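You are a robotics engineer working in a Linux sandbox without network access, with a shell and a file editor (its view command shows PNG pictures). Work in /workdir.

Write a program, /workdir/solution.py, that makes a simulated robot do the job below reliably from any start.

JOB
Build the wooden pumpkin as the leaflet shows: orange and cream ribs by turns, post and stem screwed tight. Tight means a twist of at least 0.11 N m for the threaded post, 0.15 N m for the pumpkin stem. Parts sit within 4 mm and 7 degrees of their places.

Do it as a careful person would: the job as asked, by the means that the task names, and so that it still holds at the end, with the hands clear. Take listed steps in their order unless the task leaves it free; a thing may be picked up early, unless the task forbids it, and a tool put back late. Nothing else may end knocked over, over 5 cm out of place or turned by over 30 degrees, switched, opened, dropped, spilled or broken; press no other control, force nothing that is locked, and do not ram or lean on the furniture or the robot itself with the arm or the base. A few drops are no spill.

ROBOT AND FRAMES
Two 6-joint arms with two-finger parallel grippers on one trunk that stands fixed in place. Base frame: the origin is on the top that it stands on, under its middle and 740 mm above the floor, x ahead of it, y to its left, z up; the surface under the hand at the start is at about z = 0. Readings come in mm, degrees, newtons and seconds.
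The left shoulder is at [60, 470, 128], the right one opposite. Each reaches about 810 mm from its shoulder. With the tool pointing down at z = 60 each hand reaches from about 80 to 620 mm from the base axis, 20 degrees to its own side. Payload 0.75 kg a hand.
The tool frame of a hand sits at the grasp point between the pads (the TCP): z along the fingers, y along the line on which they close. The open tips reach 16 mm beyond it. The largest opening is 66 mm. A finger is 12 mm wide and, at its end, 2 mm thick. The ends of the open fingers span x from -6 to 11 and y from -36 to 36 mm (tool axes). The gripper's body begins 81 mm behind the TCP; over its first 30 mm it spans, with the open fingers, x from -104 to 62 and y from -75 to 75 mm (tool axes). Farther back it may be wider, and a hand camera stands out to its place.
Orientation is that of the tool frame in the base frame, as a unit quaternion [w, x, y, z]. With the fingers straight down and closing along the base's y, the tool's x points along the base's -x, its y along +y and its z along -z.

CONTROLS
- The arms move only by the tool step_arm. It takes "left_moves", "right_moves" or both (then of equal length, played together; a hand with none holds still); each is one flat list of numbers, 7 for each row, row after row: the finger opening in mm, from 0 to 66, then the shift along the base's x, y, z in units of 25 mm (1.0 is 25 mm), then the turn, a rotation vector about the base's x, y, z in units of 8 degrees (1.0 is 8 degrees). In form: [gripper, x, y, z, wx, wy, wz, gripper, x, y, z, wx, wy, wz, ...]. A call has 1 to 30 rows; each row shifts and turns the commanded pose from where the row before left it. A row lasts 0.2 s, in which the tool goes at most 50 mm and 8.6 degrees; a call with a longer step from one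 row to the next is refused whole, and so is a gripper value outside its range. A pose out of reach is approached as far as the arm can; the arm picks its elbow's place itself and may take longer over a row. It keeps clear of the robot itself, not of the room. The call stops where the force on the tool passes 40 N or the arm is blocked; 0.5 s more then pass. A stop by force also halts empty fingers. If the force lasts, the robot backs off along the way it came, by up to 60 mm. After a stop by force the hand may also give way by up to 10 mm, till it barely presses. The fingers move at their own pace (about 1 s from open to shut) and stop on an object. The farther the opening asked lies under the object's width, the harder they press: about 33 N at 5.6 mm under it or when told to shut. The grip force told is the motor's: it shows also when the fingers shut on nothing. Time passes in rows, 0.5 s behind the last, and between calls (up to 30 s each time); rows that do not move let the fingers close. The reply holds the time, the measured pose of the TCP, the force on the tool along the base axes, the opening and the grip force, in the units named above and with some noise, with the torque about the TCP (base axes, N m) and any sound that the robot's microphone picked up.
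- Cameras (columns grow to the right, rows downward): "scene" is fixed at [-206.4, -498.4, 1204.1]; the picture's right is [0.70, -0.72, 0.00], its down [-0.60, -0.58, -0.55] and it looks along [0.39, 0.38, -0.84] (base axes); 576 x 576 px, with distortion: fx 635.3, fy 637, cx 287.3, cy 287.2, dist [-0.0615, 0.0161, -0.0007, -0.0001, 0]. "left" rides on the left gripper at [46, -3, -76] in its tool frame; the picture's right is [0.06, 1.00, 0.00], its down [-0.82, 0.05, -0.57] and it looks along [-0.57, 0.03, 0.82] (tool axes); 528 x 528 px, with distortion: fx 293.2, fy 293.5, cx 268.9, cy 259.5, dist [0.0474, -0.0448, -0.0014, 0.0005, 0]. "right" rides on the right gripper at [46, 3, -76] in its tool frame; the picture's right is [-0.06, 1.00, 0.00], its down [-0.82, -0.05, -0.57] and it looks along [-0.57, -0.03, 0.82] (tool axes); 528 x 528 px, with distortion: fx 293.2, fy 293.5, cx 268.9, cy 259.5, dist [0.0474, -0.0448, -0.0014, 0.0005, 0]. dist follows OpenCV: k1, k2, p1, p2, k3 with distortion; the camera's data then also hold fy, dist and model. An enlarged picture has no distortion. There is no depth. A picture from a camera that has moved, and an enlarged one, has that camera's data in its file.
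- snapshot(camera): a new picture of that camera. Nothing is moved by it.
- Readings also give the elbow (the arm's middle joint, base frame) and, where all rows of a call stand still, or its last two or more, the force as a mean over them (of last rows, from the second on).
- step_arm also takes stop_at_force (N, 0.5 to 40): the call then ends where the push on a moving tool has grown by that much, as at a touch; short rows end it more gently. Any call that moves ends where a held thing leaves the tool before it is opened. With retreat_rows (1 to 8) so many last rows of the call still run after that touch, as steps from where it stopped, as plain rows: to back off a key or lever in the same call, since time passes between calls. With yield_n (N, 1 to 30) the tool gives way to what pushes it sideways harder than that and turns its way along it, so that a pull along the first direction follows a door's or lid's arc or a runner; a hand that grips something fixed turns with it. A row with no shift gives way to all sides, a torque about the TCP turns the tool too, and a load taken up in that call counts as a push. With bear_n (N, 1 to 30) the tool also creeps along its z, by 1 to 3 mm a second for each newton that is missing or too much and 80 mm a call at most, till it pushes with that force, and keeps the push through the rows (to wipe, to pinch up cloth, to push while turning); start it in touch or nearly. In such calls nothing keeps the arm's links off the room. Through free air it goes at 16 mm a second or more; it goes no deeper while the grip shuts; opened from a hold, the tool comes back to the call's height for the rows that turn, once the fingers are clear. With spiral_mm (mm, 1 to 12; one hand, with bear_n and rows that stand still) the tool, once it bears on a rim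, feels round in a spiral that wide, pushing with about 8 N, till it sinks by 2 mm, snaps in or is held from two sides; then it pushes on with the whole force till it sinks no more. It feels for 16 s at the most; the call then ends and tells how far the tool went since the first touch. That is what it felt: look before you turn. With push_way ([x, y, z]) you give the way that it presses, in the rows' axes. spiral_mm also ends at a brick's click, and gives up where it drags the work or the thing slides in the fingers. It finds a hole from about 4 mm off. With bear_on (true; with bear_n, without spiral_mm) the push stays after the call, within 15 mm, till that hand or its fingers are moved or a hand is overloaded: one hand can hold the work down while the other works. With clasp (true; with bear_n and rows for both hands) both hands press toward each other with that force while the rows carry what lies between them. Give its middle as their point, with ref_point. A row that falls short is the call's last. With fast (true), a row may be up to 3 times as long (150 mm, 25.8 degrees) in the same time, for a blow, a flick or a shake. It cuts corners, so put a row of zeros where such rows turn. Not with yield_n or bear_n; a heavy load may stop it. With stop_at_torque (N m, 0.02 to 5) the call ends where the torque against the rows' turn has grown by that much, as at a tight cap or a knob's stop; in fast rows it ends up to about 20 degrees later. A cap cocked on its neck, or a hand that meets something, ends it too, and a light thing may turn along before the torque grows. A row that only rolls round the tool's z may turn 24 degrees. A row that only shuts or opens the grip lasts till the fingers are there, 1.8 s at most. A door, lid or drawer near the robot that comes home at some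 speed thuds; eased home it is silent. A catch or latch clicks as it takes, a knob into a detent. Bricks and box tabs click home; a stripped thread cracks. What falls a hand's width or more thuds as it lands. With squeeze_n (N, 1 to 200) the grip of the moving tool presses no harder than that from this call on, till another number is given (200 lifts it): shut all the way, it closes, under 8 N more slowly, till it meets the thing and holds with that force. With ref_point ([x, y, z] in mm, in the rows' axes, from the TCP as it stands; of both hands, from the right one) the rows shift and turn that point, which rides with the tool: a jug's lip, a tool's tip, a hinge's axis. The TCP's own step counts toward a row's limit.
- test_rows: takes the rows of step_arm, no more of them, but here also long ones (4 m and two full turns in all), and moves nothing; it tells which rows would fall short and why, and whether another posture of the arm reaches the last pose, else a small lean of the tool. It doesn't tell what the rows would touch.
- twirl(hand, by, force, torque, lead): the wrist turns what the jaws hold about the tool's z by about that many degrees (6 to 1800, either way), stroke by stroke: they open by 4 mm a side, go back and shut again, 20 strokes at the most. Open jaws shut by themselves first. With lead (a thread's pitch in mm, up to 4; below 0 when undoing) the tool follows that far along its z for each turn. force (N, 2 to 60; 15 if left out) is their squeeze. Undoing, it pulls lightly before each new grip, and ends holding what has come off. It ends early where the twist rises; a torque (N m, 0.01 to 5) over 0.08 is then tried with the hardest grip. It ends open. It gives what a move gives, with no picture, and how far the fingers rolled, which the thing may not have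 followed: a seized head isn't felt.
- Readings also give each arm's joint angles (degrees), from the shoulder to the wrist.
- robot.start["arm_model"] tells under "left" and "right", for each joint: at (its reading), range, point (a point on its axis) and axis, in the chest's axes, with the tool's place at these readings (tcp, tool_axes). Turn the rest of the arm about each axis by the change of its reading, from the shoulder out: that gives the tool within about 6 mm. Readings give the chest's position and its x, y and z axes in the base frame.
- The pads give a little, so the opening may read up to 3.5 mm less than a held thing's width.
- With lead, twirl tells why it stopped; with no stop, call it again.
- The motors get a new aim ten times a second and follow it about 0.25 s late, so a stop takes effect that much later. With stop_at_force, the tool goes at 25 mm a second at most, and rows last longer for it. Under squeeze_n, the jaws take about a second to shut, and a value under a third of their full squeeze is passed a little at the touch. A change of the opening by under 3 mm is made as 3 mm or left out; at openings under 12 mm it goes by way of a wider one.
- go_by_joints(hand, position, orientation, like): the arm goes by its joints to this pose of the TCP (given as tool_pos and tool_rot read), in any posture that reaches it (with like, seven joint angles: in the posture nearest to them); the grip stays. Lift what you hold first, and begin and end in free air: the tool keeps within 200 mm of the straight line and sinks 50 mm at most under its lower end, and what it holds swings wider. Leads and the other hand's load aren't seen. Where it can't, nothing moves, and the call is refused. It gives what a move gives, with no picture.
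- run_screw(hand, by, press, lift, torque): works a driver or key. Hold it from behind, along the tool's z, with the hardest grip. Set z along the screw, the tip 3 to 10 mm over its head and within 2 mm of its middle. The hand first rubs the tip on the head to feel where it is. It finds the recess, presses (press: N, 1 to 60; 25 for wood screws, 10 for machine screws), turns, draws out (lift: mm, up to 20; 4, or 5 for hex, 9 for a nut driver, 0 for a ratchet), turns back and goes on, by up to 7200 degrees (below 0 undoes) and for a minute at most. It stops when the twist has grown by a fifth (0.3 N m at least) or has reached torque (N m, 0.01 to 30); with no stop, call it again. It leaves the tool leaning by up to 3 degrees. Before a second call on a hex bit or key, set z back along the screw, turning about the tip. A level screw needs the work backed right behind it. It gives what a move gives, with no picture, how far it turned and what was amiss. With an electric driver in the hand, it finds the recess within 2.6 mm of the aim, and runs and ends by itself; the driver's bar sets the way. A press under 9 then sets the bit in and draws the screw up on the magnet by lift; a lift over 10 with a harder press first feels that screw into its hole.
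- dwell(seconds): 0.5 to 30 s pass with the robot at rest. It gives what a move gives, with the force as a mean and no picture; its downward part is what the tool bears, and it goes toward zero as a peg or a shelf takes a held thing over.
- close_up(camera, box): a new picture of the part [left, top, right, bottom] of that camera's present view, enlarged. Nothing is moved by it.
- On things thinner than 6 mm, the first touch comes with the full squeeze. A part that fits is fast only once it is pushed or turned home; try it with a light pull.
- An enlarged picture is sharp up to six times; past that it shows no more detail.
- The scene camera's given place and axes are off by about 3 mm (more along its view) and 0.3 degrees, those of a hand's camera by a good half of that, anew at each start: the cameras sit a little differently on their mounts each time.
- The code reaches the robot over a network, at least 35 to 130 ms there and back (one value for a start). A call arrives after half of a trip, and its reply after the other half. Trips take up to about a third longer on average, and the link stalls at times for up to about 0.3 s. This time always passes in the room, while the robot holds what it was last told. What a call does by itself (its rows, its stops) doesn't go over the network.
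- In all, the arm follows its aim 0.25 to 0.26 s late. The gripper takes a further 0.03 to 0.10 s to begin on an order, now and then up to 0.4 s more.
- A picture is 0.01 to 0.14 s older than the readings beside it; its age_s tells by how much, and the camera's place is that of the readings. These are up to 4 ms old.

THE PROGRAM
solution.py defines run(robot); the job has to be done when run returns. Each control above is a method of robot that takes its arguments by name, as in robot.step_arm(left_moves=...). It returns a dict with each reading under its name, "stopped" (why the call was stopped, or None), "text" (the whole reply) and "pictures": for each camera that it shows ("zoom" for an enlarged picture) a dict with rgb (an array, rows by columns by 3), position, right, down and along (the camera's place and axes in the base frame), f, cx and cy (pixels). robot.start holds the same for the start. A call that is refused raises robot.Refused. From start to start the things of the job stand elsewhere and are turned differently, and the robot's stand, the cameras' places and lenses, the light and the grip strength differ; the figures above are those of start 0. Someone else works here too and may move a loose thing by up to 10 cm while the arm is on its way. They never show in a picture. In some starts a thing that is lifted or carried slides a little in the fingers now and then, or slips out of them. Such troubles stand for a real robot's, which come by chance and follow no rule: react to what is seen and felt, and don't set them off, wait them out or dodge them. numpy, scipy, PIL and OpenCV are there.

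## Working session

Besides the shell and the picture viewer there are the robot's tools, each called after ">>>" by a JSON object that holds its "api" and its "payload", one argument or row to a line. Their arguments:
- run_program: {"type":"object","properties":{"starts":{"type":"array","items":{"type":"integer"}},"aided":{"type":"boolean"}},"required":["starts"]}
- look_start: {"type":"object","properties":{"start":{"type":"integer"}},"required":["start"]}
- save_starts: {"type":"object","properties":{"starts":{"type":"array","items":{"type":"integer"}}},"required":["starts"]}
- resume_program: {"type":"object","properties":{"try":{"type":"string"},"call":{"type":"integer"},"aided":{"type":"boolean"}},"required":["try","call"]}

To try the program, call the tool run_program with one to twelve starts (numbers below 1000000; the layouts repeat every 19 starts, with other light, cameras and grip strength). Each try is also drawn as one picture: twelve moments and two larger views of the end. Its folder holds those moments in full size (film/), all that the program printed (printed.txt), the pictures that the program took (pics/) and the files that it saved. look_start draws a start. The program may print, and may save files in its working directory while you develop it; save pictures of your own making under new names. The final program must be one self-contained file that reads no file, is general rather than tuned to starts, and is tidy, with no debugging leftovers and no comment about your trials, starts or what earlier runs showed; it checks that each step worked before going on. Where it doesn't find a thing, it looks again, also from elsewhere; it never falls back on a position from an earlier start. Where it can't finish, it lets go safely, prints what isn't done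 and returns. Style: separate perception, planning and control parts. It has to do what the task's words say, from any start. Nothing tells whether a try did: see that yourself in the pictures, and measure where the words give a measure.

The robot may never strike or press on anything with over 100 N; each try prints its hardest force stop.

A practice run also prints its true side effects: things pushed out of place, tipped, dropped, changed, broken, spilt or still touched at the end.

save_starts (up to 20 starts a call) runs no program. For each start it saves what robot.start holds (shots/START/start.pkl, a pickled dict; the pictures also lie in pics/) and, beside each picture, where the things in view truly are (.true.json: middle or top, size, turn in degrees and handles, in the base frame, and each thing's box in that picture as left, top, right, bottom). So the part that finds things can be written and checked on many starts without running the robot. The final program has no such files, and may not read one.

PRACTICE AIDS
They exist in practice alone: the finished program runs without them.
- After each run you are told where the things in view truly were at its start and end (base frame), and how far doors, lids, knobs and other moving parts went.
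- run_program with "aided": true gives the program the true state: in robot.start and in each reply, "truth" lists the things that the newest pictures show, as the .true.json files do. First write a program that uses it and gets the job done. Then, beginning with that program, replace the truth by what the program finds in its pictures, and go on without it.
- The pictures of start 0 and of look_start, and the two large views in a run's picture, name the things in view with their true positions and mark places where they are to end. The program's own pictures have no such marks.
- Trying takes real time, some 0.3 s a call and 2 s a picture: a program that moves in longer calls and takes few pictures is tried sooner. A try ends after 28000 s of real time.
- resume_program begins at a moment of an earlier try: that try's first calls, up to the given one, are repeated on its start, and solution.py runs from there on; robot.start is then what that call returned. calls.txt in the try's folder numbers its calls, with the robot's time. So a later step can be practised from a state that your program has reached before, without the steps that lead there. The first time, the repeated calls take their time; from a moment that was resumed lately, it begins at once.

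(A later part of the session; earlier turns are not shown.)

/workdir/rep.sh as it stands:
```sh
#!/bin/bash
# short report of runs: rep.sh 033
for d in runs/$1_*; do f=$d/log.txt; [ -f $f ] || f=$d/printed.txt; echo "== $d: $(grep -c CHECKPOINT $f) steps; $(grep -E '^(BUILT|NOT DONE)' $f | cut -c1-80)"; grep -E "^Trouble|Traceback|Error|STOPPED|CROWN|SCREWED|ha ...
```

```bash
cd /workdir && cat src/c_kit.py src/f_world.py src/e_search.py; cat dbg.py x10.py
```

```text
# =====================================================================================
# The kit. Ribs and leaves have their origin on the tenon's shoulder and x pointing outward,
# the base has its origin in the middle of its top, and all else in the middle of its foot.
# =====================================================================================

BASE_TOP, SLOT_RADIUS, STUD_HEIGHT = 24.0, 70.0, 14.0
POST_WOOD, POST_HEIGHT = 126.0, 150.0
CROWN_SEAT, CROWN_HEIGHT, CROWN_RECESS, LEAF_RADIUS = 118.0, 21.0, 8.0, 21.0
RIB_TENON, LEAF_TENON = 16.0, 12.0
HOLDER_TOP, HOLDER_PITCH, POST_FOOT = 22.0, 44.0, 6.0
THREAD_TRAVEL, LEAFLET_HEIGHT = 5.5, 240.0
POST_TWIST, STEM_TWIST = 0.11, 0.15

BASE = Lathe([(97.4, -BASE_TOP + 1), (97.4, 0)], spacing=5.0)
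for _slot in range(8):
    BASE.add_hole(rectangle(SLOT_RADIUS - 14.3, SLOT_RADIUS + 14.3, -3.3, 3.3), turn(z=45 * _slot))
STUD = Lathe([(3.9, 0), (3.9, STUD_HEIGHT - 1), (2.9, STUD_HEIGHT)], spacing=1.5, sides=24)
POST = Lathe([(10, 0), (10, 23), (8.7, 28), (10, 33), (10, 88), (8.7, 93), (10, 98), (10, POST_WOOD)], spacing=2.0)
POST_STUD = Lathe([(3.9, POST_WOOD), (3.9, POST_HEIGHT - 1), (2.9, POST_HEIGHT)], spacing=1.5, sides=24)
CROWN = Lathe([(25.5, CROWN_RECESS), (25.5, 0), (27.5, 0), (28.9, 1.4), (28.9, CROWN_HEIGHT - 1.2),
               (27.7, CROWN_HEIGHT)], spacing=2.0)
for _face in (shift(z=CROWN_HEIGHT - 0.8), shift(z=CROWN_RECESS) @ turn(x=180)):
    CROWN.add_hole(circle(4.6), _face, kind=Shape.OPENING)
    for _slot in range(2):
        CROWN.add_hole(rectangle(LEAF_RADIUS - 4.9, LEAF_RADIUS + 4.9, -2.8, 2.8), _face @ turn(z=180 * _slot),
                       spacing=1.0, kind=Shape.OPENING)
STEM = Lathe([(12.2, 0), (12.2, 11), (10.3, 28), (7.8, 44)], spacing=1.5)
RIB = plate([
    (13, -15.6), (13.9, -14.7), (13.9, 0.2), (22.1, 6), (29.1, 13.4), (34.6, 22.1), (38.7, 31.6), (41.4, 41.3),
    (42.7, 51.5), (42.9, 61.8), (41.9, 72.1), (39.7, 82), (36.1, 91.6), (31.3, 100.4), (25, 108.3), (17.9, 115),
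    (9.5, 120.6), (0, 125), (-10, 127.5), (-20.3, 127.8), (-30, 124.4), (-36.6, 115.8), (-46.9, 115.8),
    (-46.9, 123.2), (-49, 125.8), (-56, 125.8), (-56, 100.4), (-35, 102.8), (-25.2, 103.5), (-14.5, 103),
    (-4.5, 100), (3.8, 93.8), (10.1, 85.1), (14.3, 75.2), (16.4, 64.9), (16.6, 54.1), (15.3, 43.4), (12.4, 32.8),
    (7.9, 22.8), (2.1, 13.6), (-5.1, 5.9), (-13.9, -0.3), (-13.9, -14.7), (-13, -15.6)], 6.0, spacing=2.5)
LEAF = plate([
    (3.5, -12), (4.5, -11), (4.5, 0), (6.6, 0), (15.1, 13.8), (18.3, 10.7), (21.6, 1.4), (26.2, 9.8), (25.8, 14.6),
    (35.7, 10.4), (37.6, 13.8), (49.2, 15.3), (41.4, 20.8), (41.2, 24.6), (32.1, 27.6), (43.6, 32.9), (41.2, 36),
    (45.6, 47.1), (34.1, 44.1), (31.3, 47.2), (24.7, 37.1), (22.9, 45.4), (19.4, 46), (14.5, 55.2), (11.3, 43.3),
    (7.7, 41.8), (10.9, 31.4), (6.1, 32.4), (-2.3, 28.9), (6.1, 24.6), (8.7, 21), (-3.9, 7.5), (-5.6, 0),
    (-4.5, 0), (-4.5, -11), (-3.5, -12)], 5.2, spacing=1.5)
LONG_RACK, SHORT_RACK = rounded_block(100, 220, HOLDER_TOP), rounded_block(100, 180, HOLDER_TOP)
LEAF_BLOCK = rounded_block(60, 90, HOLDER_TOP)


# =====================================================================================
# What is known of the table
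# =====================================================================================

Grasp = namedtuple("Grasp", "place width cost")


def grasp(x, z, lean, width, cost=0.0, heading=0.0):
    """Both ways round of a grasp that closes along y and comes from above, leaning toward +x."""
    return [Grasp(turn(z=heading) @ shift(x, 0, z) @ turn(y=180 + lean) @ turn(z=flip), width,
                  cost + (min(abs(lean), 90) / 35) ** 2) for flip in (0, 180)]


def edge_grasps(x, z, across, width):
    """Grasps with the fingertips on the edges of a plate that lies flat; they close at an angle to its x."""
    return [Grasp(shift(x, 0, z) @ turn(y=-across) @ turn(x=side) @ turn(z=flip) @ shift(z=-14.5), width, 10.0)
            for side in (90, -90) for flip in (90, -90)]


def spun(rest, step=15):
    return [turn(z=angle) @ rest for angle in range(0, 360, step)]


class Kind:
    """What is known of a sort of thing.

    `rests` are the poses in which it stays on the table, and `slots` the radius, the mouths' heights and
    the number of its slots.
    A part's `tip` goes in first, `depth` deep. A `round` part may be turned at will; it is screwed down the last bit.
    """

    def __init__(self, shapes, rests, grasps=(), tip=(0, 0, 0), depth=0.0, round=False, slots=None):
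        self.shapes, self.rests, self.grasps, self.slots = shapes, rests, sum(grasps, []), slots
        self.tip, self.depth, self.round = np.array(tip, float), depth, round
        self.turns = spun(np.eye(4)) if round else [np.eye(4)]
        self.entry = depth - round * THREAD_TRAVEL
        points = np.concatenate([shape.points for shape in shapes])
        self.points = points[np.unique(np.round(points / 9), axis=0, return_index=True)[1]]


BASE_KIND = Kind([BASE, STUD], [shift(z=BASE_TOP)], slots=(SLOT_RADIUS, [0], 8))
PLATE_RESTS = spun(shift(z=3) @ turn(x=90), 12) + spun(shift(z=3) @ turn(x=-90), 12)
RIB_KIND = Kind([RIB], PLATE_RESTS, [
    *(grasp(-8, 117, lean, 6) for lean in (-30, -20, -10, 0, 10, 20, 30)),
    *(grasp(9, 108, lean, 6, 0.2) for lean in (10, 20, 30, 40, 50)),
    *(grasp(25, 86, lean, 6, 0.6) for lean in (40, 55, 70)),
    *(grasp(-28, 116, lean, 6, 1.0) for lean in (-45, -30, -15)),
    grasp(31, 58, 90, 6, 3.0), grasp(14, 17, 135, 6, 3.0), edge_grasps(29.7, 58, 0, 26.3), edge_grasps(21, 26, -27, 27)],
    tip=(0, 0, -RIB_TENON), depth=RIB_TENON)
LEAF_KIND = Kind([LEAF], PLATE_RESTS, [
    *(grasp(20, 35, lean, 6) for lean in (-20, -10, 0, 10, 20)),
    *(grasp(27, 32, lean, 6, 0.3) for lean in (30, 45, 60)),
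    grasp(33, 24, 90, 6, 2.0), grasp(0, 0, 180, 6, 3.0), edge_grasps(6.5, 10, -38, 12)],
    tip=(0, 0, -LEAF_TENON), depth=LEAF_TENON)
POST_KIND = Kind([POST, POST_STUD], spun(shift(z=10) @ turn(y=90), 10), [
    *(grasp(0, 114, lean, 20) for lean in (0, 10, 20, 30)),
    *(grasp(8, height, lean, 20, 1.0) for height in (45, 75) for lean in (60, 75, 90))],
    depth=STUD_HEIGHT, round=True)
STEM_KIND = Kind([STEM], [np.eye(4), *spun(shift(z=12.5) @ turn(y=96), 24)], [
    *(grasp(0, 25, lean, 23) for lean in (0, 10, 20, 30)),
    *(grasp(7, 14, lean, 24, 1.0) for lean in (60, 75, 90, 105))],
    depth=POST_HEIGHT - CROWN_SEAT - CROWN_HEIGHT, round=True)
CROWN_KIND = Kind([CROWN], [np.eye(4), shift(z=CROWN_HEIGHT) @ turn(x=180)], [
    grasp(8 * np.sin(lean * DEG), 13 + 8 * np.cos(lean * DEG), lean, 58, 0, heading)
    for heading in np.arange(0, 360, 11.25) for lean in (0, 15, 30, 45, 90, 180)],
    tip=(0, 0, CROWN_RECESS), depth=POST_HEIGHT - POST_WOOD, slots=(LEAF_RADIUS, [CROWN_HEIGHT, CROWN_RECESS], 2))


class Thing:
    """A part, a holder or the base. Things that stand in another one, or are held, ride on its frame."""

    def __init__(self, name, kind, material, holder=None, along=0.0, height=0.0):
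        self.name, self.kind, self.material = name, kind, material
        self.holder, self.home = holder, shift(0, along * HOLDER_PITCH, height)
        self.frame = Frame(self.home, holder and holder.frame)
        self.bodies = [Body(shape, self.frame, None if count else material) for count, shape in enumerate(kind.shapes)]
        self.body = self.bodies[0]

    def world(self):
        return self.frame.world()

    def points(self):
        return carry(self.world(), self.kind.points)


class World:
    """The things of the job, as far as they have been found, and the fixed obstacles."""

    def __init__(self, shoulders):
        self.base = Thing("base", BASE_KIND, "walnut")
        self.holders = long_rack, short_rack, block = [
            Thing(name, Kind([shape], spun(np.eye(4), 12)), "pine")
            for name, shape in (("long rack", LONG_RACK), ("short rack", SHORT_RACK), ("leaf block", LEAF_BLOCK))]
        self.ribs = [Thing(f"{colour} rib", RIB_KIND, colour, rack, start + k, HOLDER_TOP)
                     for rack, start, colours in ((long_rack, -2, "orange orange cream cream"),
                                                  (short_rack, -1.5, "orange cream orange cream"))
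                     for k, colour in enumerate(colours.split())]
        self.leaves = [Thing("leaf", LEAF_KIND, "green", block, along, HOLDER_TOP) for along in (-0.5, 0.5)]
        self.post = Thing("post", POST_KIND, "walnut", long_rack, 2, POST_FOOT)
        self.crown, self.stem = Thing("crown", CROWN_KIND, "green"), Thing("stem", STEM_KIND, "bark")
        self.things = [self.base, *self.holders, *self.ribs, *self.leaves, self.post, self.crown, self.stem]
        self.missing, self.mounted = self.standing(), {}
        pedestal = Lathe([(105, 0), (105, 20), (72, 30), (62, 150)], spacing=20, sides=12)
        self.fixtures = [Body(Lathe([(48, 0), (48, 70), (26, 90), (26, 900)], spacing=40, sides=12), Frame(np.eye(4))),
                         *(Body(pedestal, Frame(shift(x, y))) for x, y, _ in shoulders)]

    def add_leaflet(self, outline):
        self.fixtures.append(Body(Prism(outline, 0, LEAFLET_HEIGHT, spacing=40), Frame(np.eye(4)), "paper"))

    def standing(self):
        """The things that are neither held nor in another one."""
        return [thing for thing in self.things if thing.frame.parent is None]

    def unmount(self, thing):
        thing.frame.attach(None)
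        self.mounted.pop(thing, None)

    def lose(self, thing):
        self.unmount(thing)
        if thing not in self.missing:
            self.missing.append(thing)

    def group(self, thing):
        """A thing and all that rides on it."""
        return [thing] + [other for other in self.things if other is not thing and thing.frame in other.frame.chain()]

    def carrier(self, thing):
        """The thing that stands on the table and bears this one; else this one."""
        return next((other for other in self.things if other.frame is thing.frame.chain()[-1]), thing)

    def bodies(self, without=()):
        return self.fixtures + [body for thing in self.things for body in thing.bodies
                                if thing not in without and self.carrier(thing) not in self.missing]


# =====================================================================================
# Perception: searching a picture for a thing by its colour and outline
# =====================================================================================

def first(items):
    return items[0]


def thinned(values, most):
    return values[np.linspace(0, len(values) - 1, min(most, len(values))).astype(int)]


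class Search:
    """Rates poses of a frame by whether its bodies' colours show inside their outlines and not just outside."""

    def __init__(self, view, frame, bodies, unseen=None, taken=None):
        """`unseen` marks the pixels that an arm may cover, `taken` those that other things account for."""
        self.view, self.bodies = view, bodies
        self.offsets = [inverse(frame.world()) @ body.world() for body in bodies]
        self.unseen = np.zeros(view.rgb.shape[:2], np.float32) if unseen is None else unseen.astype(np.float32)
        self.masks = {body.material: view.mask(body.material) * (1 if taken is None else ~taken) for body in bodies}

    def rate(self, places, blur):
        """Scores, up to 1, for poses that all look much the same from the camera; `blur` is their spacing."""
        view, typical, scores, weights = self.view, places[len(places) // 2], [], []
        for body, offset in zip(self.bodies, self.offsets):
            shape, own = body.shape, typical @ offset
            index, across, outer = edges_seen(shape, carry(inverse(own), view.eye()))
            edge, across = thinned(shape.points[index[outer]], 40), thinned(across[outer], 40)
            margin = max(blur, 1.5 / view.scale(carry(own, shape.middle)))
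            inside = np.r_[edge - min(margin, (shape.high - shape.low).min() / 2) * across, thinned(shape.skin, 20)]
            points = carry(offset, np.r_[inside, edge + 1.3 * margin * across])
            pixels = view.project(points @ np.swapaxes(places[:, :3, :3], 1, 2) + places[:, None, :3, 3])
            likeness = sample(self.masks[body.material], pixels)
            counts = view.contains(pixels, 0) * np.maximum(1 - sample(self.unseen, pixels), likeness)
            means = [(likeness * counts)[:, part].sum(1) / (0.75 * counts[:, part].sum(1) + 0.25 * count)
                     for part, count in ((slice(len(inside)), len(inside)), (slice(len(inside), None), len(edge) + 1))]
            scores.append(means[0] * (1 - means[1]))
            weights.append(np.sqrt(shape.radius))
        return np.average(scores, 0, weights)

    def on_ground(self, rests, spots, step):
        """Scores and poses, best first, among the poses `rests` moved to the `spots`, which are `step` apart."""
        view, body, found = self.view, self.bodies[0], []
        middle = carry(rests[0] @ self.offsets[0], body.shape.middle)
        width = int(np.clip(1.2 * body.shape.radius * view.scale(spots.mean(0)), 3, 99))
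        pixels = view.project(spots + middle * UP)
        likely = sample(cv2.blur(self.masks[body.material], (width, width)), pixels) > 0.08
        spots = spots[likely & view.contains(pixels, -width)]
        tiles = np.round(spots[:, :2] / (0.3 * view.eye()[2]))
        for tile in np.unique(tiles, axis=0):
            near = spots[(tiles == tile).all(1)]
            for rest in rests:
                places = np.repeat(rest[None], len(near), 0)
                places[:, :3, 3] += near
                scores = self.rate(places, 0.6 * step)
                found.append((scores.max(), places[scores.argmax()]))
        found.sort(key=first, reverse=True)
        sides_up = {tuple(place[2].round(1)): place for _, place in found[::-1]}
        places = distinct([place for _, place in found[:5]] + list(sides_up.values()))
        steps = [step / 2, step / 2, 0, 0, 0, 6 * (len(rests) > 1)]
        return sorted((polish([self], place, steps, pose(place[:3, :3].T)) for place in places), key=first, reverse=True)


def polish(searches, place, steps, pivot=np.eye(4), rounds=3):
    """Improve a pose by ever smaller `steps` along and about the axes of `pivot`, a pose in its own frame."""
    steps = np.array(steps, float)
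    twists = np.array(list(itertools.product(*((-1, 0, 1) if step else (0,) for step in steps))))
    for _ in range(rounds):
        moves = np.array([pivot @ from_twist(twist * steps) @ inverse(pivot) for twist in twists])
        for _ in range(4):
            scores = np.mean([search.rate(place @ moves, 0.7 * steps[:3].max()) for search in searches], 0)
            if scores.max() <= scores[len(moves) // 2]:
                break
            place = place @ moves[scores.argmax()]
        steps /= 2
    return scores.max(), place


def distinct(places):
    """These poses without those that are nearly the same as an earlier one."""
    return [place for count, place in enumerate(places)
            if all(length(to_twist(inverse(other) @ place)) > 6 for other in places[:count])]


def ground_spots(middle, half_sizes, step):
    xs, ys = (np.arange(-(half // step), half // step + 1) * step + at for at, half in zip(middle, half_sizes))
    return np.stack(np.broadcast_arrays(xs[:, None], ys, 0.0), -1).reshape(-1, 3)


def slot_bearing(view, place, radius, heights, count):
    """The turn about z that puts the x axis of `place` on one of `count` evenly spread holes."""
    angles, height = np.arange(0, 360, 1.0), max(heights, key=lambda height: height * place[2, 2])
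    ring = np.c_[np.cos(angles * DEG), np.sin(angles * DEG), 0 * angles]
    pixels = view.project(np.array([ring * radius * part + height * UP for part in (0.88, 1, 1.12)]), place)
    colours = sample(view.features, pixels)
    around = np.median([np.roll(colours, round(by / radius), 1) for by in np.linspace(-700, 700, 9)], 0)
    odd = np.minimum(length(colours - around), 0.6) * view.contains(pixels)
    folded = odd.mean(0).reshape(count, -1).mean(0)
    return float(np.argmax(sum(np.roll(folded, by) for by in range(-int(160 / radius), int(160 / radius) + 1))))


def find_leaflet(view, unseen):
    """The outline of all the ground that the leaflet covers in this view, if it shows."""
    step = 5.0
    spots = ground_spots((550, 0), (200, 500), step)
    pixels = view.project(spots)
    light = view.features[..., 0] > view.table_colour[0] + 0.1
    paper = (sample(view.mask("paper") * (light & ~unseen), pixels) > 0.5) & view.contains(pixels)
    paper = paper.reshape(len(np.unique(spots[:, 0])), -1).astype(np.uint8)
    count, labels, sizes, _ = cv2.connectedComponentsWithStats(cv2.morphologyEx(paper, cv2.MORPH_OPEN, np.ones((4, 4))))
    large = [k for k in range(1, count) if sizes[k, cv2.CC_STAT_AREA] * step ** 2 > 3000]
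    if not large:
        return None
    return cv2.convexHull(spots[np.isin(labels, large).ravel(), :2].astype(np.float32))[:, 0].astype(float)



# ---- development aids ----
import time as _time, pickle as _pickle, os as _os, traceback as _tb
np.set_printoptions(linewidth=220, suppress=True, precision=2)
class _D: n=0; truth={}; t0=_time.process_time(); clock=0; pics=0; log=[]; cell=None; save=True; seen={}; watch=('green crown','threaded post','pumpkin stem','round pumpkin base')
import builtins as _b
def _log(*a):
    with open('log.txt','a') as f: _b.print(*a,file=f)
def print(*a,**k): _log(*a); _b.print(*a)
def say(*a): _log(f"[{_D.n:3d} {_D.clock:5.0f}s cpu{_time.process_time()-_D.t0:4.0f}]", *a)
class Spy:
    def __init__(s, robot): s.r=robot; s.start=robot.start; s.Refused=robot.Refused; s._truth(robot.start)
    def _truth(s, r):
        t=r.get('truth')
        if t:
            _D.truth=t['things'] if isinstance(t,dict) else t
            for x in _D.truth:
                if x['name'] in _D.watch:
                    now=(*np.round(x['centre']).astype(int).tolist(),round(x['yaw']),round(x['tilt'])); old=_D.seen.get(x['name'],(9999,)*5)
                    if now[3]!=old[3] or np.abs(np.subtract(now,old)).max()>1: _D.seen[x['name']]=now; say('      TRUE',x['name'],now)
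    def __getattr__(s, name):
        def call(**k):
            r=getattr(s.r,name)(**k); _D.n+=1; _D.clock=r.get('clock',_D.clock); s._truth(r); _D.last=r
            if 'right_ft_torque' in r: _D.move=r
            if r.get('stopped'): say('STOPPED',name,r['stopped'])
            for a in r:
                if a not in('stopped','text','truth','pictures','taken','clock') and not a.startswith(('left_','right_','chest')) and 'joints allow' not in a and 'times;' not in a: say('NOTE',name,a,':',r[a])
            return r
        return call
def _overlay(fit,view,size=528):
    im=view.rgb.copy(); 
    for c in fit.contours:
        if c.view is not view: continue
        uv=view.project(c.points,c.body.world())
        for p,o in zip(uv,c.hits()): cv2.circle(im,tuple(np.round(p*16).astype(int)),14,(0,255,0) if o else (255,0,255),-1,cv2.LINE_AA,4)
    return cv2.resize(im,(size,size),interpolation=cv2.INTER_AREA)
_Fit=Fit
class Fit(_Fit):
    def __init__(s,views,bodies,slacks,blockers,reach=6.0):
        _Fit.__init__(s,views,bodies,slacks,blockers,reach)
        names={}
        if _D.cell:
            names={t.frame:t.name for t in _D.cell.world.things}
            for a in _D.cell.arms: names[a.tool]=a.side; names[a.pads]='pads'
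        _D.pics+=1; tag=f'f{_D.n:04d}_{_D.pics}'
        big=[(names.get(f,'cam'),c) for f,c in zip(s.frames,s.changes) if np.abs(c).max()>0.6]
        say('  fit',tag,' '.join(f"{names.get(b.frame,'?').split()[-1]}:"+'/'.join(f'{s.support(b,view=v):.2f}' for v in views) for b in bodies if b.material),'|',' '.join(f'{n}{np.round(c,1)}' for n,c in big))
        if _D.save: cv2.imwrite(tag+'.jpg',np.hstack([_overlay(s,v) for v in views])[...,::-1],[cv2.IMWRITE_JPEG_QUALITY,88])
_cell_init=Cell.__init__
def _ci(s,robot): _D.cell=s; _cell_init(s,robot)
Cell.__init__=_ci
def trace(cls,*names):
    for name in names:
        def wrap_(f,name=name):
            def g(s,*a,**k):
                say(name,*[getattr(x,'name',getattr(x,'side','')) for x in (s,*a) if hasattr(x,'name') or hasattr(x,'side')])
                try: return f(s,*a,**k)
                except Trouble as e: say('TROUBLE in',name,':',e); raise
            return g
        setattr(cls,name,wrap_(getattr(cls,name)))
def truth(*words):
    for t in _D.truth:
        if any(w in t['name'] for w in words): say('  truth',t['name'],t['centre'],'yaw',t['yaw'],'tilt',t['tilt'],t['foot_top_z'])
def show_world(cell):
    for t in cell.world.things:
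        if t.frame.parent is None: say('  world',t.name,t.world()[:3,3],round(bearing(t.world()[:,0]),1),'MISSING' if t in cell.world.missing else '')
_learn=Calibration.learn
def _le(s,*a):
    _learn(s,*a); say('  calib',np.array([length(w@to_twist(b@s.chain.tool(s.true(r))@s.mount)) for r,b,w in s.sightings]),s.values[[1,2,3,4,5,18,19,20,21,22,23]])
Calibration.learn=_le
def dump(cell,name):
    """checkpoint of the program's knowledge"""
    w=cell.world; frames=[t.frame for t in w.things]+[a.pads for a in cell.arms]
    st=dict(things=[(t.frame.local,None if t.frame.parent is None else frames.index(t.frame.parent)) for t in w.things],missing=[w.things.index(t) for t in w.missing],
        fixtures=w.fixtures[3:] and [(b.shape.facets[0][0][:,:2],b.shape.far) for b in w.fixtures[3:]],scene=cell.eyes.scene.frame.local,
        arms=[dict(d={k:getattr(a,k) for k in('fix','opening','command','in_step','wanted','play','most_play','owed','read','gap')},cal=a.calibration.values,pads=a.pads.local,colour=cell.eyes.cameras[a].lens.table_colour,
                   part=a.part and w.things.index(a.part),grasp=a.grasp and tuple(a.grasp)) for a in cell.arms],mounted={w.things.index(t):x for t,x in w.mounted.items()},shares={w.things.index(t):x for t,x in cell.shares.items()})
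    _pickle.dump(st,open(name+'.pkl','wb')); say('CHECKPOINT',name,'call',_D.n)
def load(cls,robot,start,path):
    spy=Spy(robot); spy.start=_pickle.load(open(f'/workdir/shots/{start}/start.pkl','rb')); cell=cls(spy); st=_pickle.load(open(path,'rb'))
    w=cell.world; frames=[t.frame for t in w.things]+[a.pads for a in cell.arms]
    for t,(l,p) in zip(w.things,st['things']): t.frame.local=l; t.frame.parent=None if p is None else frames[p]
    w.missing=[w.things[k] for k in st['missing']]
    for o,h in st['fixtures']: w.add_leaflet(o)
    cell.eyes.scene.frame.local=st['scene']; w.mounted={w.things[k]:x for k,x in st['mounted'].items()}; cell.shares={w.things[k]:x for k,x in st['shares'].items()}
    for a,d in zip(cell.arms,st['arms']):
        a.__dict__.update(d['d']); a.calibration.adopt(np.r_[d['cal'],np.zeros(24-len(d['cal']))]); a.pads.local=d['pads']; cell.eyes.cameras[a].lens.table_colour=d['colour']
        a.part=None if d['part'] is None else w.things[d['part']]; a.grasp=d['grasp'] and Grasp(*d['grasp']); a.refresh()
    return cell
_creep=Arm.creep; _D.creeps=[]
def _cr(s,step,point=(0,0,0),free=False):
    c0,r0,p0=s.command,s.read,carry(s.tool.world(),point); _creep(s,step,point,free)
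    _D.creeps.append((_D.n,s.side,free,c0,r0,s.command,s.read,np.array(step,float),carry(s.tool.world(),point)-p0,s.most_play))
    if len(_D.creeps)%20==0: _pickle.dump(_D.creeps,open('creeps.pkl','wb'))
Arm.creep=_cr
def after(cls,name,show):
    f=getattr(cls,name)
    def g(s,*a,**k):
        n=_D.n; r=f(s,*a,**k); t=show(s,r,_D.n-n,*a,**k)
        if t: say(*t)
        return r
    setattr(cls,name,g)
def _rel(part,onto,seat): return to_twist(inverse(onto.world()@seat)@part.world())
after(Hands,'gauge',lambda s,sup,n,part,onto,seat,loose=():('   gauge',s.offset(part,onto,seat),_rel(part,onto,seat)[3:],f'sup {sup:.2f}',*[to_twist(a.pads.local) for a in s.arms if a.part]))
after(Hands,'press_in',lambda s,r,n,arm,*a:('   pressed',round(r,1),'calls',n,arm.force,arm.most_play))
after(Hands,'off_seat',lambda s,r,n,part,onto,seat:('   OFFSEAT',part.name,r))
def _yaw(n): return next((t['yaw'] for t in _D.truth if t['name']==n),np.nan)
def _true_crown(): return wrap(_yaw('green crown')-_yaw('orange rib'),90)
after(Job,'crown_bearing',lambda s,r,n:('   CROWN',round(r,1),'true',_true_crown()))
after(Hands,'screw_down',lambda s,r,n,part,*a:('   SCREWED',part.name,round(r,3)))
after(Planner,'route',lambda s,r,n,part,*a:('   ROUTE',part.name,[(l.arm.side,round(float(l.cost),1),np.round(l.grasp.place[:3,3]).tolist(),round(180-tilt(l.grasp.place))) for l in r]))
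after(Eyes,'confirm',lambda s,r,n,cam,t,p:('   confirm',cam.name,t.name,r,t.world()[:3,3],round(tilt(t.world()))))
after(Hands,'stroke',lambda s,r,n,arm,fr:('   stroke',round(r[0],3),r[1],'friction',round(fr,3),'calls',n,'gap',arm.gap))
after(Arm,'take',lambda s,r,n,*a:('   took',s.gap,_D.move[s.side+'_finger_force']))
trace(Hands,'pick','hover','release','screw_down')
trace(Hands,'hand_over','swivel','withdraw')
trace(Job,'recover','take_stock')
def run(robot):
    job=Job(Spy(robot)); steps=job.steps(); _D.save=False
    try:
        while steps and job.persist(steps[0][1]):
            dump(job,"s%02d"%(16-len(steps))); steps.pop(0); _D.save=True
        if steps: job.give_up(); print("NOT DONE: "+", ".join(n for n,_ in steps))
        else: print("BUILT")
    except Exception: print(_tb.format_exc()[-1200:])
    print(job.doubts)
```

```bash
cd /workdir && ./rep.sh 040 20; tail -60 runs/040_start10/log.txt | cut -c1-220
```

```text
== runs/040_start0: 16 steps; BUILT
[285] SCREWED post 0.237
[913] CROWN 3.1 true 3.0
[1086] SCREWED stem 0.211
[1089] CROWN 2.3 true 2.0
[1167] hand_over leaf
[1184] hand_over leaf
== runs/040_start1: 16 steps; BUILT
[274] SCREWED post 0.237
Trouble: the stem is not where it was.
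Trouble: the stem is not where it was.
[920] CROWN 3.5 true 4.0
[1086] SCREWED stem 0.218
[1089] CROWN 1.2 true 2.0
== runs/040_start10: 11 steps; NOT DONE: the stem, lining up the crown, leaf 1, leaf 2, the last look
[325] SCREWED post 0.19
[940] STOPPED step_arm stopped in row 2 (right hand): the held thing left the tool; the commanded pose is now the measured one
Trouble: the stem slipped out of the right hand.
Trouble: the right hand has no room to hold the stem.
Trouble: no hand can take the stem to its place.
Trouble: no hand can take the stem to its place.
Trouble: no hand can take the stem to its place.
== runs/040_start4: 16 steps; BUILT
[285] SCREWED post 0.213
Trouble: the crown is not where it was.
[928] CROWN 3.3 true 4.0
[1094] SCREWED stem 0.237
[1097] CROWN -1.9 true -1.0
[949  1140s cpu  65]   fit f0949_138 stem:0.73 | stem[ -0.   -4.1   3.2 -15.6   0.   -0. ]
[949  1140s cpu  65]   fit f0949_139 stem:0.27 | stem[ 0.  -4.4 -7.1 -1.   0.  -0. ]
[949  1140s cpu  65]   fit f0949_140 stem:0.51 | stem[ 0.  -3.4 -0.5 -4.4 -0.  -0. ]
[949  1140s cpu  65]    confirm scene stem True [ 382.21 -206.88   11.7 ] 96
[949  1140s cpu  65]    ROUTE stem [('right', 10.7, [7.0, 0.0, 14.0], 75)]
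[949  1140s cpu  65] pick stem
[952  1146s cpu  65]   fit f0952_141 stem:0.55/0.72 | stem[ 7.9 -0.9  5.8  1.   1.4  0. ] right[ 0.5 -0.6 -2.   0.2 -0.2  0.2]
[952  1146s cpu  65] TROUBLE in pick : the right hand has no room to hold the stem
Trouble: the right hand has no room to hold the stem.
[952  1146s cpu  65] recover
[952  1146s cpu  65] withdraw left
[952  1146s cpu  65] withdraw right
[954  1152s cpu  65] take_stock
[955  1152s cpu  66]   fit f0955_142 base:0.76 rib:0.92 rib:0.92 rib:0.92 rib:0.94 rib:0.92 rib:0.90 rib:0.85 rib:0.92 post:0.76 crown:0.88 | base[ 1.6  6.2 -0.   0.  -0.   0. ] orange rib[-0.1  0.2 -0.1  0.1 -0.8  0.2]
[955  1152s cpu  66]    confirm scene base True [236.06 -33.31  24.  ] 0
[956  1152s cpu  66]   fit f0956_143 rack:0.58 | long rack[-1.9 -5.1 -0.  -0.  -0.   0. ]
[956  1152s cpu  66]    confirm scene long rack True [399.54 332.54  -0.  ] 0
[957  1152s cpu  66]   fit f0957_144 rack:0.42 | short rack[ 6.3 -5.4 -0.  -0.  -0.   0. ]
[957  1152s cpu  66]    confirm scene short rack False [ 445.74 -395.     -0.  ] 0
[959  1152s cpu  66]   fit f0959_145 rack:0.48 | short rack[-4.6  1.9 -0.   0.   0.  -0.4]
[959  1152s cpu  66]   fit f0959_146 rack:0.48 | short rack[ 4.1 -1.  -0.  -0.  -0.   1.1]
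[959  1152s cpu  66]    confirm scene short rack True [ 443.56 -385.02   -0.  ] 0
Trouble: no hand can take the stem to its place.
[959  1152s cpu  66] recover
[959  1152s cpu  66] withdraw left
[959  1152s cpu  66] withdraw right
[960  1155s cpu  66] take_stock
[961  1155s cpu  67]   fit f0961_147 base:0.76 rib:0.95 rib:0.93 rib:0.93 rib:0.94 rib:0.92 rib:0.91 rib:0.79 rib:0.92 post:0.74 crown:0.88 | 
[961  1155s cpu  67]    confirm scene base True [236.11 -33.36  24.  ] 0
[962  1155s cpu  67]   fit f0962_148 rack:0.61 | 
[962  1155s cpu  67]    confirm scene long rack True [399.39 332.62  -0.  ] 0
[963  1155s cpu  67]   fit f0963_149 rack:0.49 | short rack[ 0.2 -2.1 -0.   0.   0.  -0.1]
[963  1155s cpu  67]    confirm scene short rack True [ 442.79 -387.02   -0.  ] 0
Trouble: no hand can take the stem to its place.
[963  1155s cpu  67] recover
[963  1155s cpu  67] withdraw left
[963  1155s cpu  67] withdraw right
[964  1157s cpu  67] take_stock
[965  1157s cpu  67]   fit f0965_150 base:0.74 rib:0.95 rib:0.92 rib:0.92 rib:0.94 rib:0.92 rib:0.91 rib:0.83 rib:0.92 post:0.78 crown:0.88 | 
[965  1157s cpu  67]    confirm scene base True [236.11 -33.37  24.  ] 0
[966  1157s cpu  67]   fit f0966_151 rack:0.62 | 
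[966  1157s cpu  67]    confirm scene long rack True [399.39 332.61  -0.  ] 0
[967  1157s cpu  67]   fit f0967_152 rack:0.44 | 
[967  1157s cpu  67]    confirm scene short rack False [ 442.79 -387.02   -0.  ] 0
[969  1157s cpu  68]   fit f0969_153 rack:0.46 | short rack[-4.7 -0.4 -0.   0.   0.  -0.4]
[969  1157s cpu  68]   fit f0969_154 rack:0.47 | short rack[ 4.1  1.2 -0.  -0.  -0.   1.1]
[969  1157s cpu  68]    confirm scene short rack True [ 442.54 -386.99   -0.  ] 0
Trouble: no hand can take the stem to its place.
[969  1157s cpu  68] recover
[969  1157s cpu  68] withdraw left
[969  1157s cpu  68] withdraw right
[969  1157s cpu  68] take_stock
[970  1157s cpu  69]   fit f0970_155 base:0.76 rib:0.95 rib:0.92 rib:0.92 rib:0.94 rib:0.92 rib:0.91 rib:0.82 rib:0.90 post:0.72 crown:0.88 | 
[970  1157s cpu  69]    confirm scene base True [236.11 -33.36  24.  ] 0
[971  1157s cpu  69]   fit f0971_156 rack:0.61 | 
[971  1157s cpu  69]    confirm scene long rack True [399.39 332.62  -0.  ] 0
[972  1157s cpu  69]   fit f0972_157 rack:0.46 | 
[972  1157s cpu  69]    confirm scene short rack True [ 442.65 -387.31   -0.  ] 0
NOT DONE: the stem, lining up the crown, leaf 1, leaf 2, the last look
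[]
```

View /workdir/runs/040_start10/film.png

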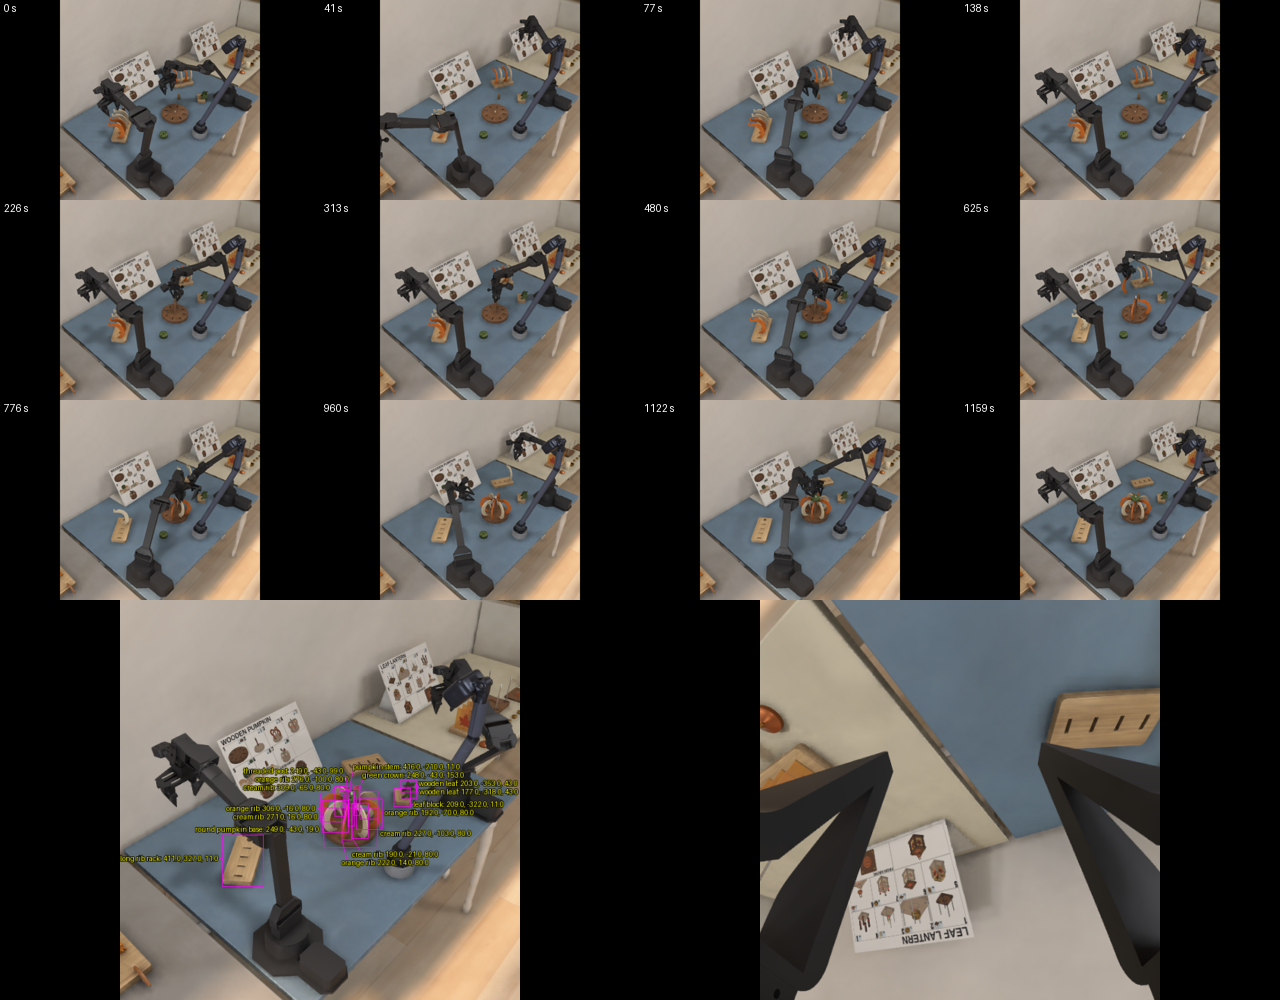

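```bash
cd /workdir && grep -n "CHECKPOINT s10" runs/040_start10/log.txt; sed -n '/CHECKPOINT s10/,/f0952_141/p' runs/040_start10/log.txt | cut -c1-260; grep -E "confirm scene base" runs/040_start10/log.txt | head -3
```

```text
462:[927  1110s cpu  63] CHECKPOINT s10 call 927
[927  1110s cpu  63] CHECKPOINT s10 call 927
[927  1110s cpu  63]    ROUTE stem [('right', 0.7, [0.0, 0.0, 25.0], 10)]
[927  1110s cpu  63] pick stem
[929  1115s cpu  64]   fit f0929_131 stem:0.81 | stem[-2.3 -2.  -0.  -0.  -0.  -8.8] right[-0.7  0.2 -1.3 -0.2  0.2  0. ]
[932  1119s cpu  64]   fit f0932_132 stem:0.72 | stem[-0.7 -0.4 -0.  -0.  -0.  -1.7] right[ 0.1  0.  -1.1 -0.3  0.3 -0.1]
[939  1127s cpu  64]       TRUE pumpkin stem (351, -211, 22, 98, 0)
[939  1127s cpu  64]    took 21.2 25.1
[940  1128s cpu  64]       TRUE pumpkin stem (416, -210, 11, 90, 97)
[940  1128s cpu  64] STOPPED step_arm stopped in row 2 (right hand): the held thing left the tool; the commanded pose is now the measured one
[940  1128s cpu  64] NOTE step_arm stopped in row 2 (right hand) : the held thing left the tool; the commanded pose is now the measured one
[940  1128s cpu  64] TROUBLE in pick : the stem slipped out of the right hand
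Trouble: the stem slipped out of the right hand.
[940  1128s cpu  64] recover
[940  1128s cpu  64] withdraw left
[940  1128s cpu  64] withdraw right
[944  1140s cpu  64] take_stock
[945  1140s cpu  64]   fit f0945_133 base:0.88 rib:0.92 rib:0.90 rib:0.89 rib:0.93 rib:0.93 rib:0.91 rib:0.84 rib:0.89 post:0.78 crown:0.88 | base[ 0.3 -1.1 -0.   0.   0.  -0.1] orange rib[-0.1  0.3  0.   0.1 -0.4  0.7]
[945  1140s cpu  64]    confirm scene base True [237.11 -39.62  24.  ] 0
[946  1140s cpu  64]   fit f0946_134 rack:0.74 | long rack[ 0.   7.3 -0.  -0.  -0.  -0.4]
[946  1140s cpu  64]    confirm scene long rack True [400.9  327.32  -0.  ] 0
[947  1140s cpu  64]   fit f0947_135 rack:0.52 | short rack[-4.5 -4.7 -0.  -0.   0.  -0.5]
[947  1140s cpu  64]    confirm scene short rack True [ 445.74 -395.     -0.  ] 0
[949  1140s cpu  65]   fit f0949_136 stem:0.75 | stem[ -0.   -0.3   7.6 -12.4   0.   -0. ]
[949  1140s cpu  65]   fit f0949_137 stem:0.53 | stem[ -0.  -22.5  -5.2 -30.8   0.   -0. ]
[949  1140s cpu  65]   fit f0949_138 stem:0.73 | stem[ -0.   -4.1   3.2 -15.6   0.   -0. ]
[949  1140s cpu  65]   fit f0949_139 stem:0.27 | stem[ 0.  -4.4 -7.1 -1.   0.  -0. ]
[949  1140s cpu  65]   fit f0949_140 stem:0.51 | stem[ 0.  -3.4 -0.5 -4.4 -0.  -0. ]
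[949  1140s cpu  65]    confirm scene stem True [ 382.21 -206.88   11.7 ] 96
[949  1140s cpu  65]    ROUTE stem [('right', 10.7, [7.0, 0.0, 14.0], 75)]
[949  1140s cpu  65] pick stem
[952  1146s cpu  65]   fit f0952_141 stem:0.55/0.72 | stem[ 7.9 -0.9  5.8  1.   1.4  0. ] right[ 0.5 -0.6 -2.   0.2 -0.2  0.2]
[  8    11s cpu  11]    confirm scene base True [234.99 -35.9   24.  ] 0
[ 54   138s cpu  22]    confirm scene base True [235.02 -35.94  24.  ] 0
[945  1140s cpu  64]    confirm scene base True [237.11 -39.62  24.  ] 0
```

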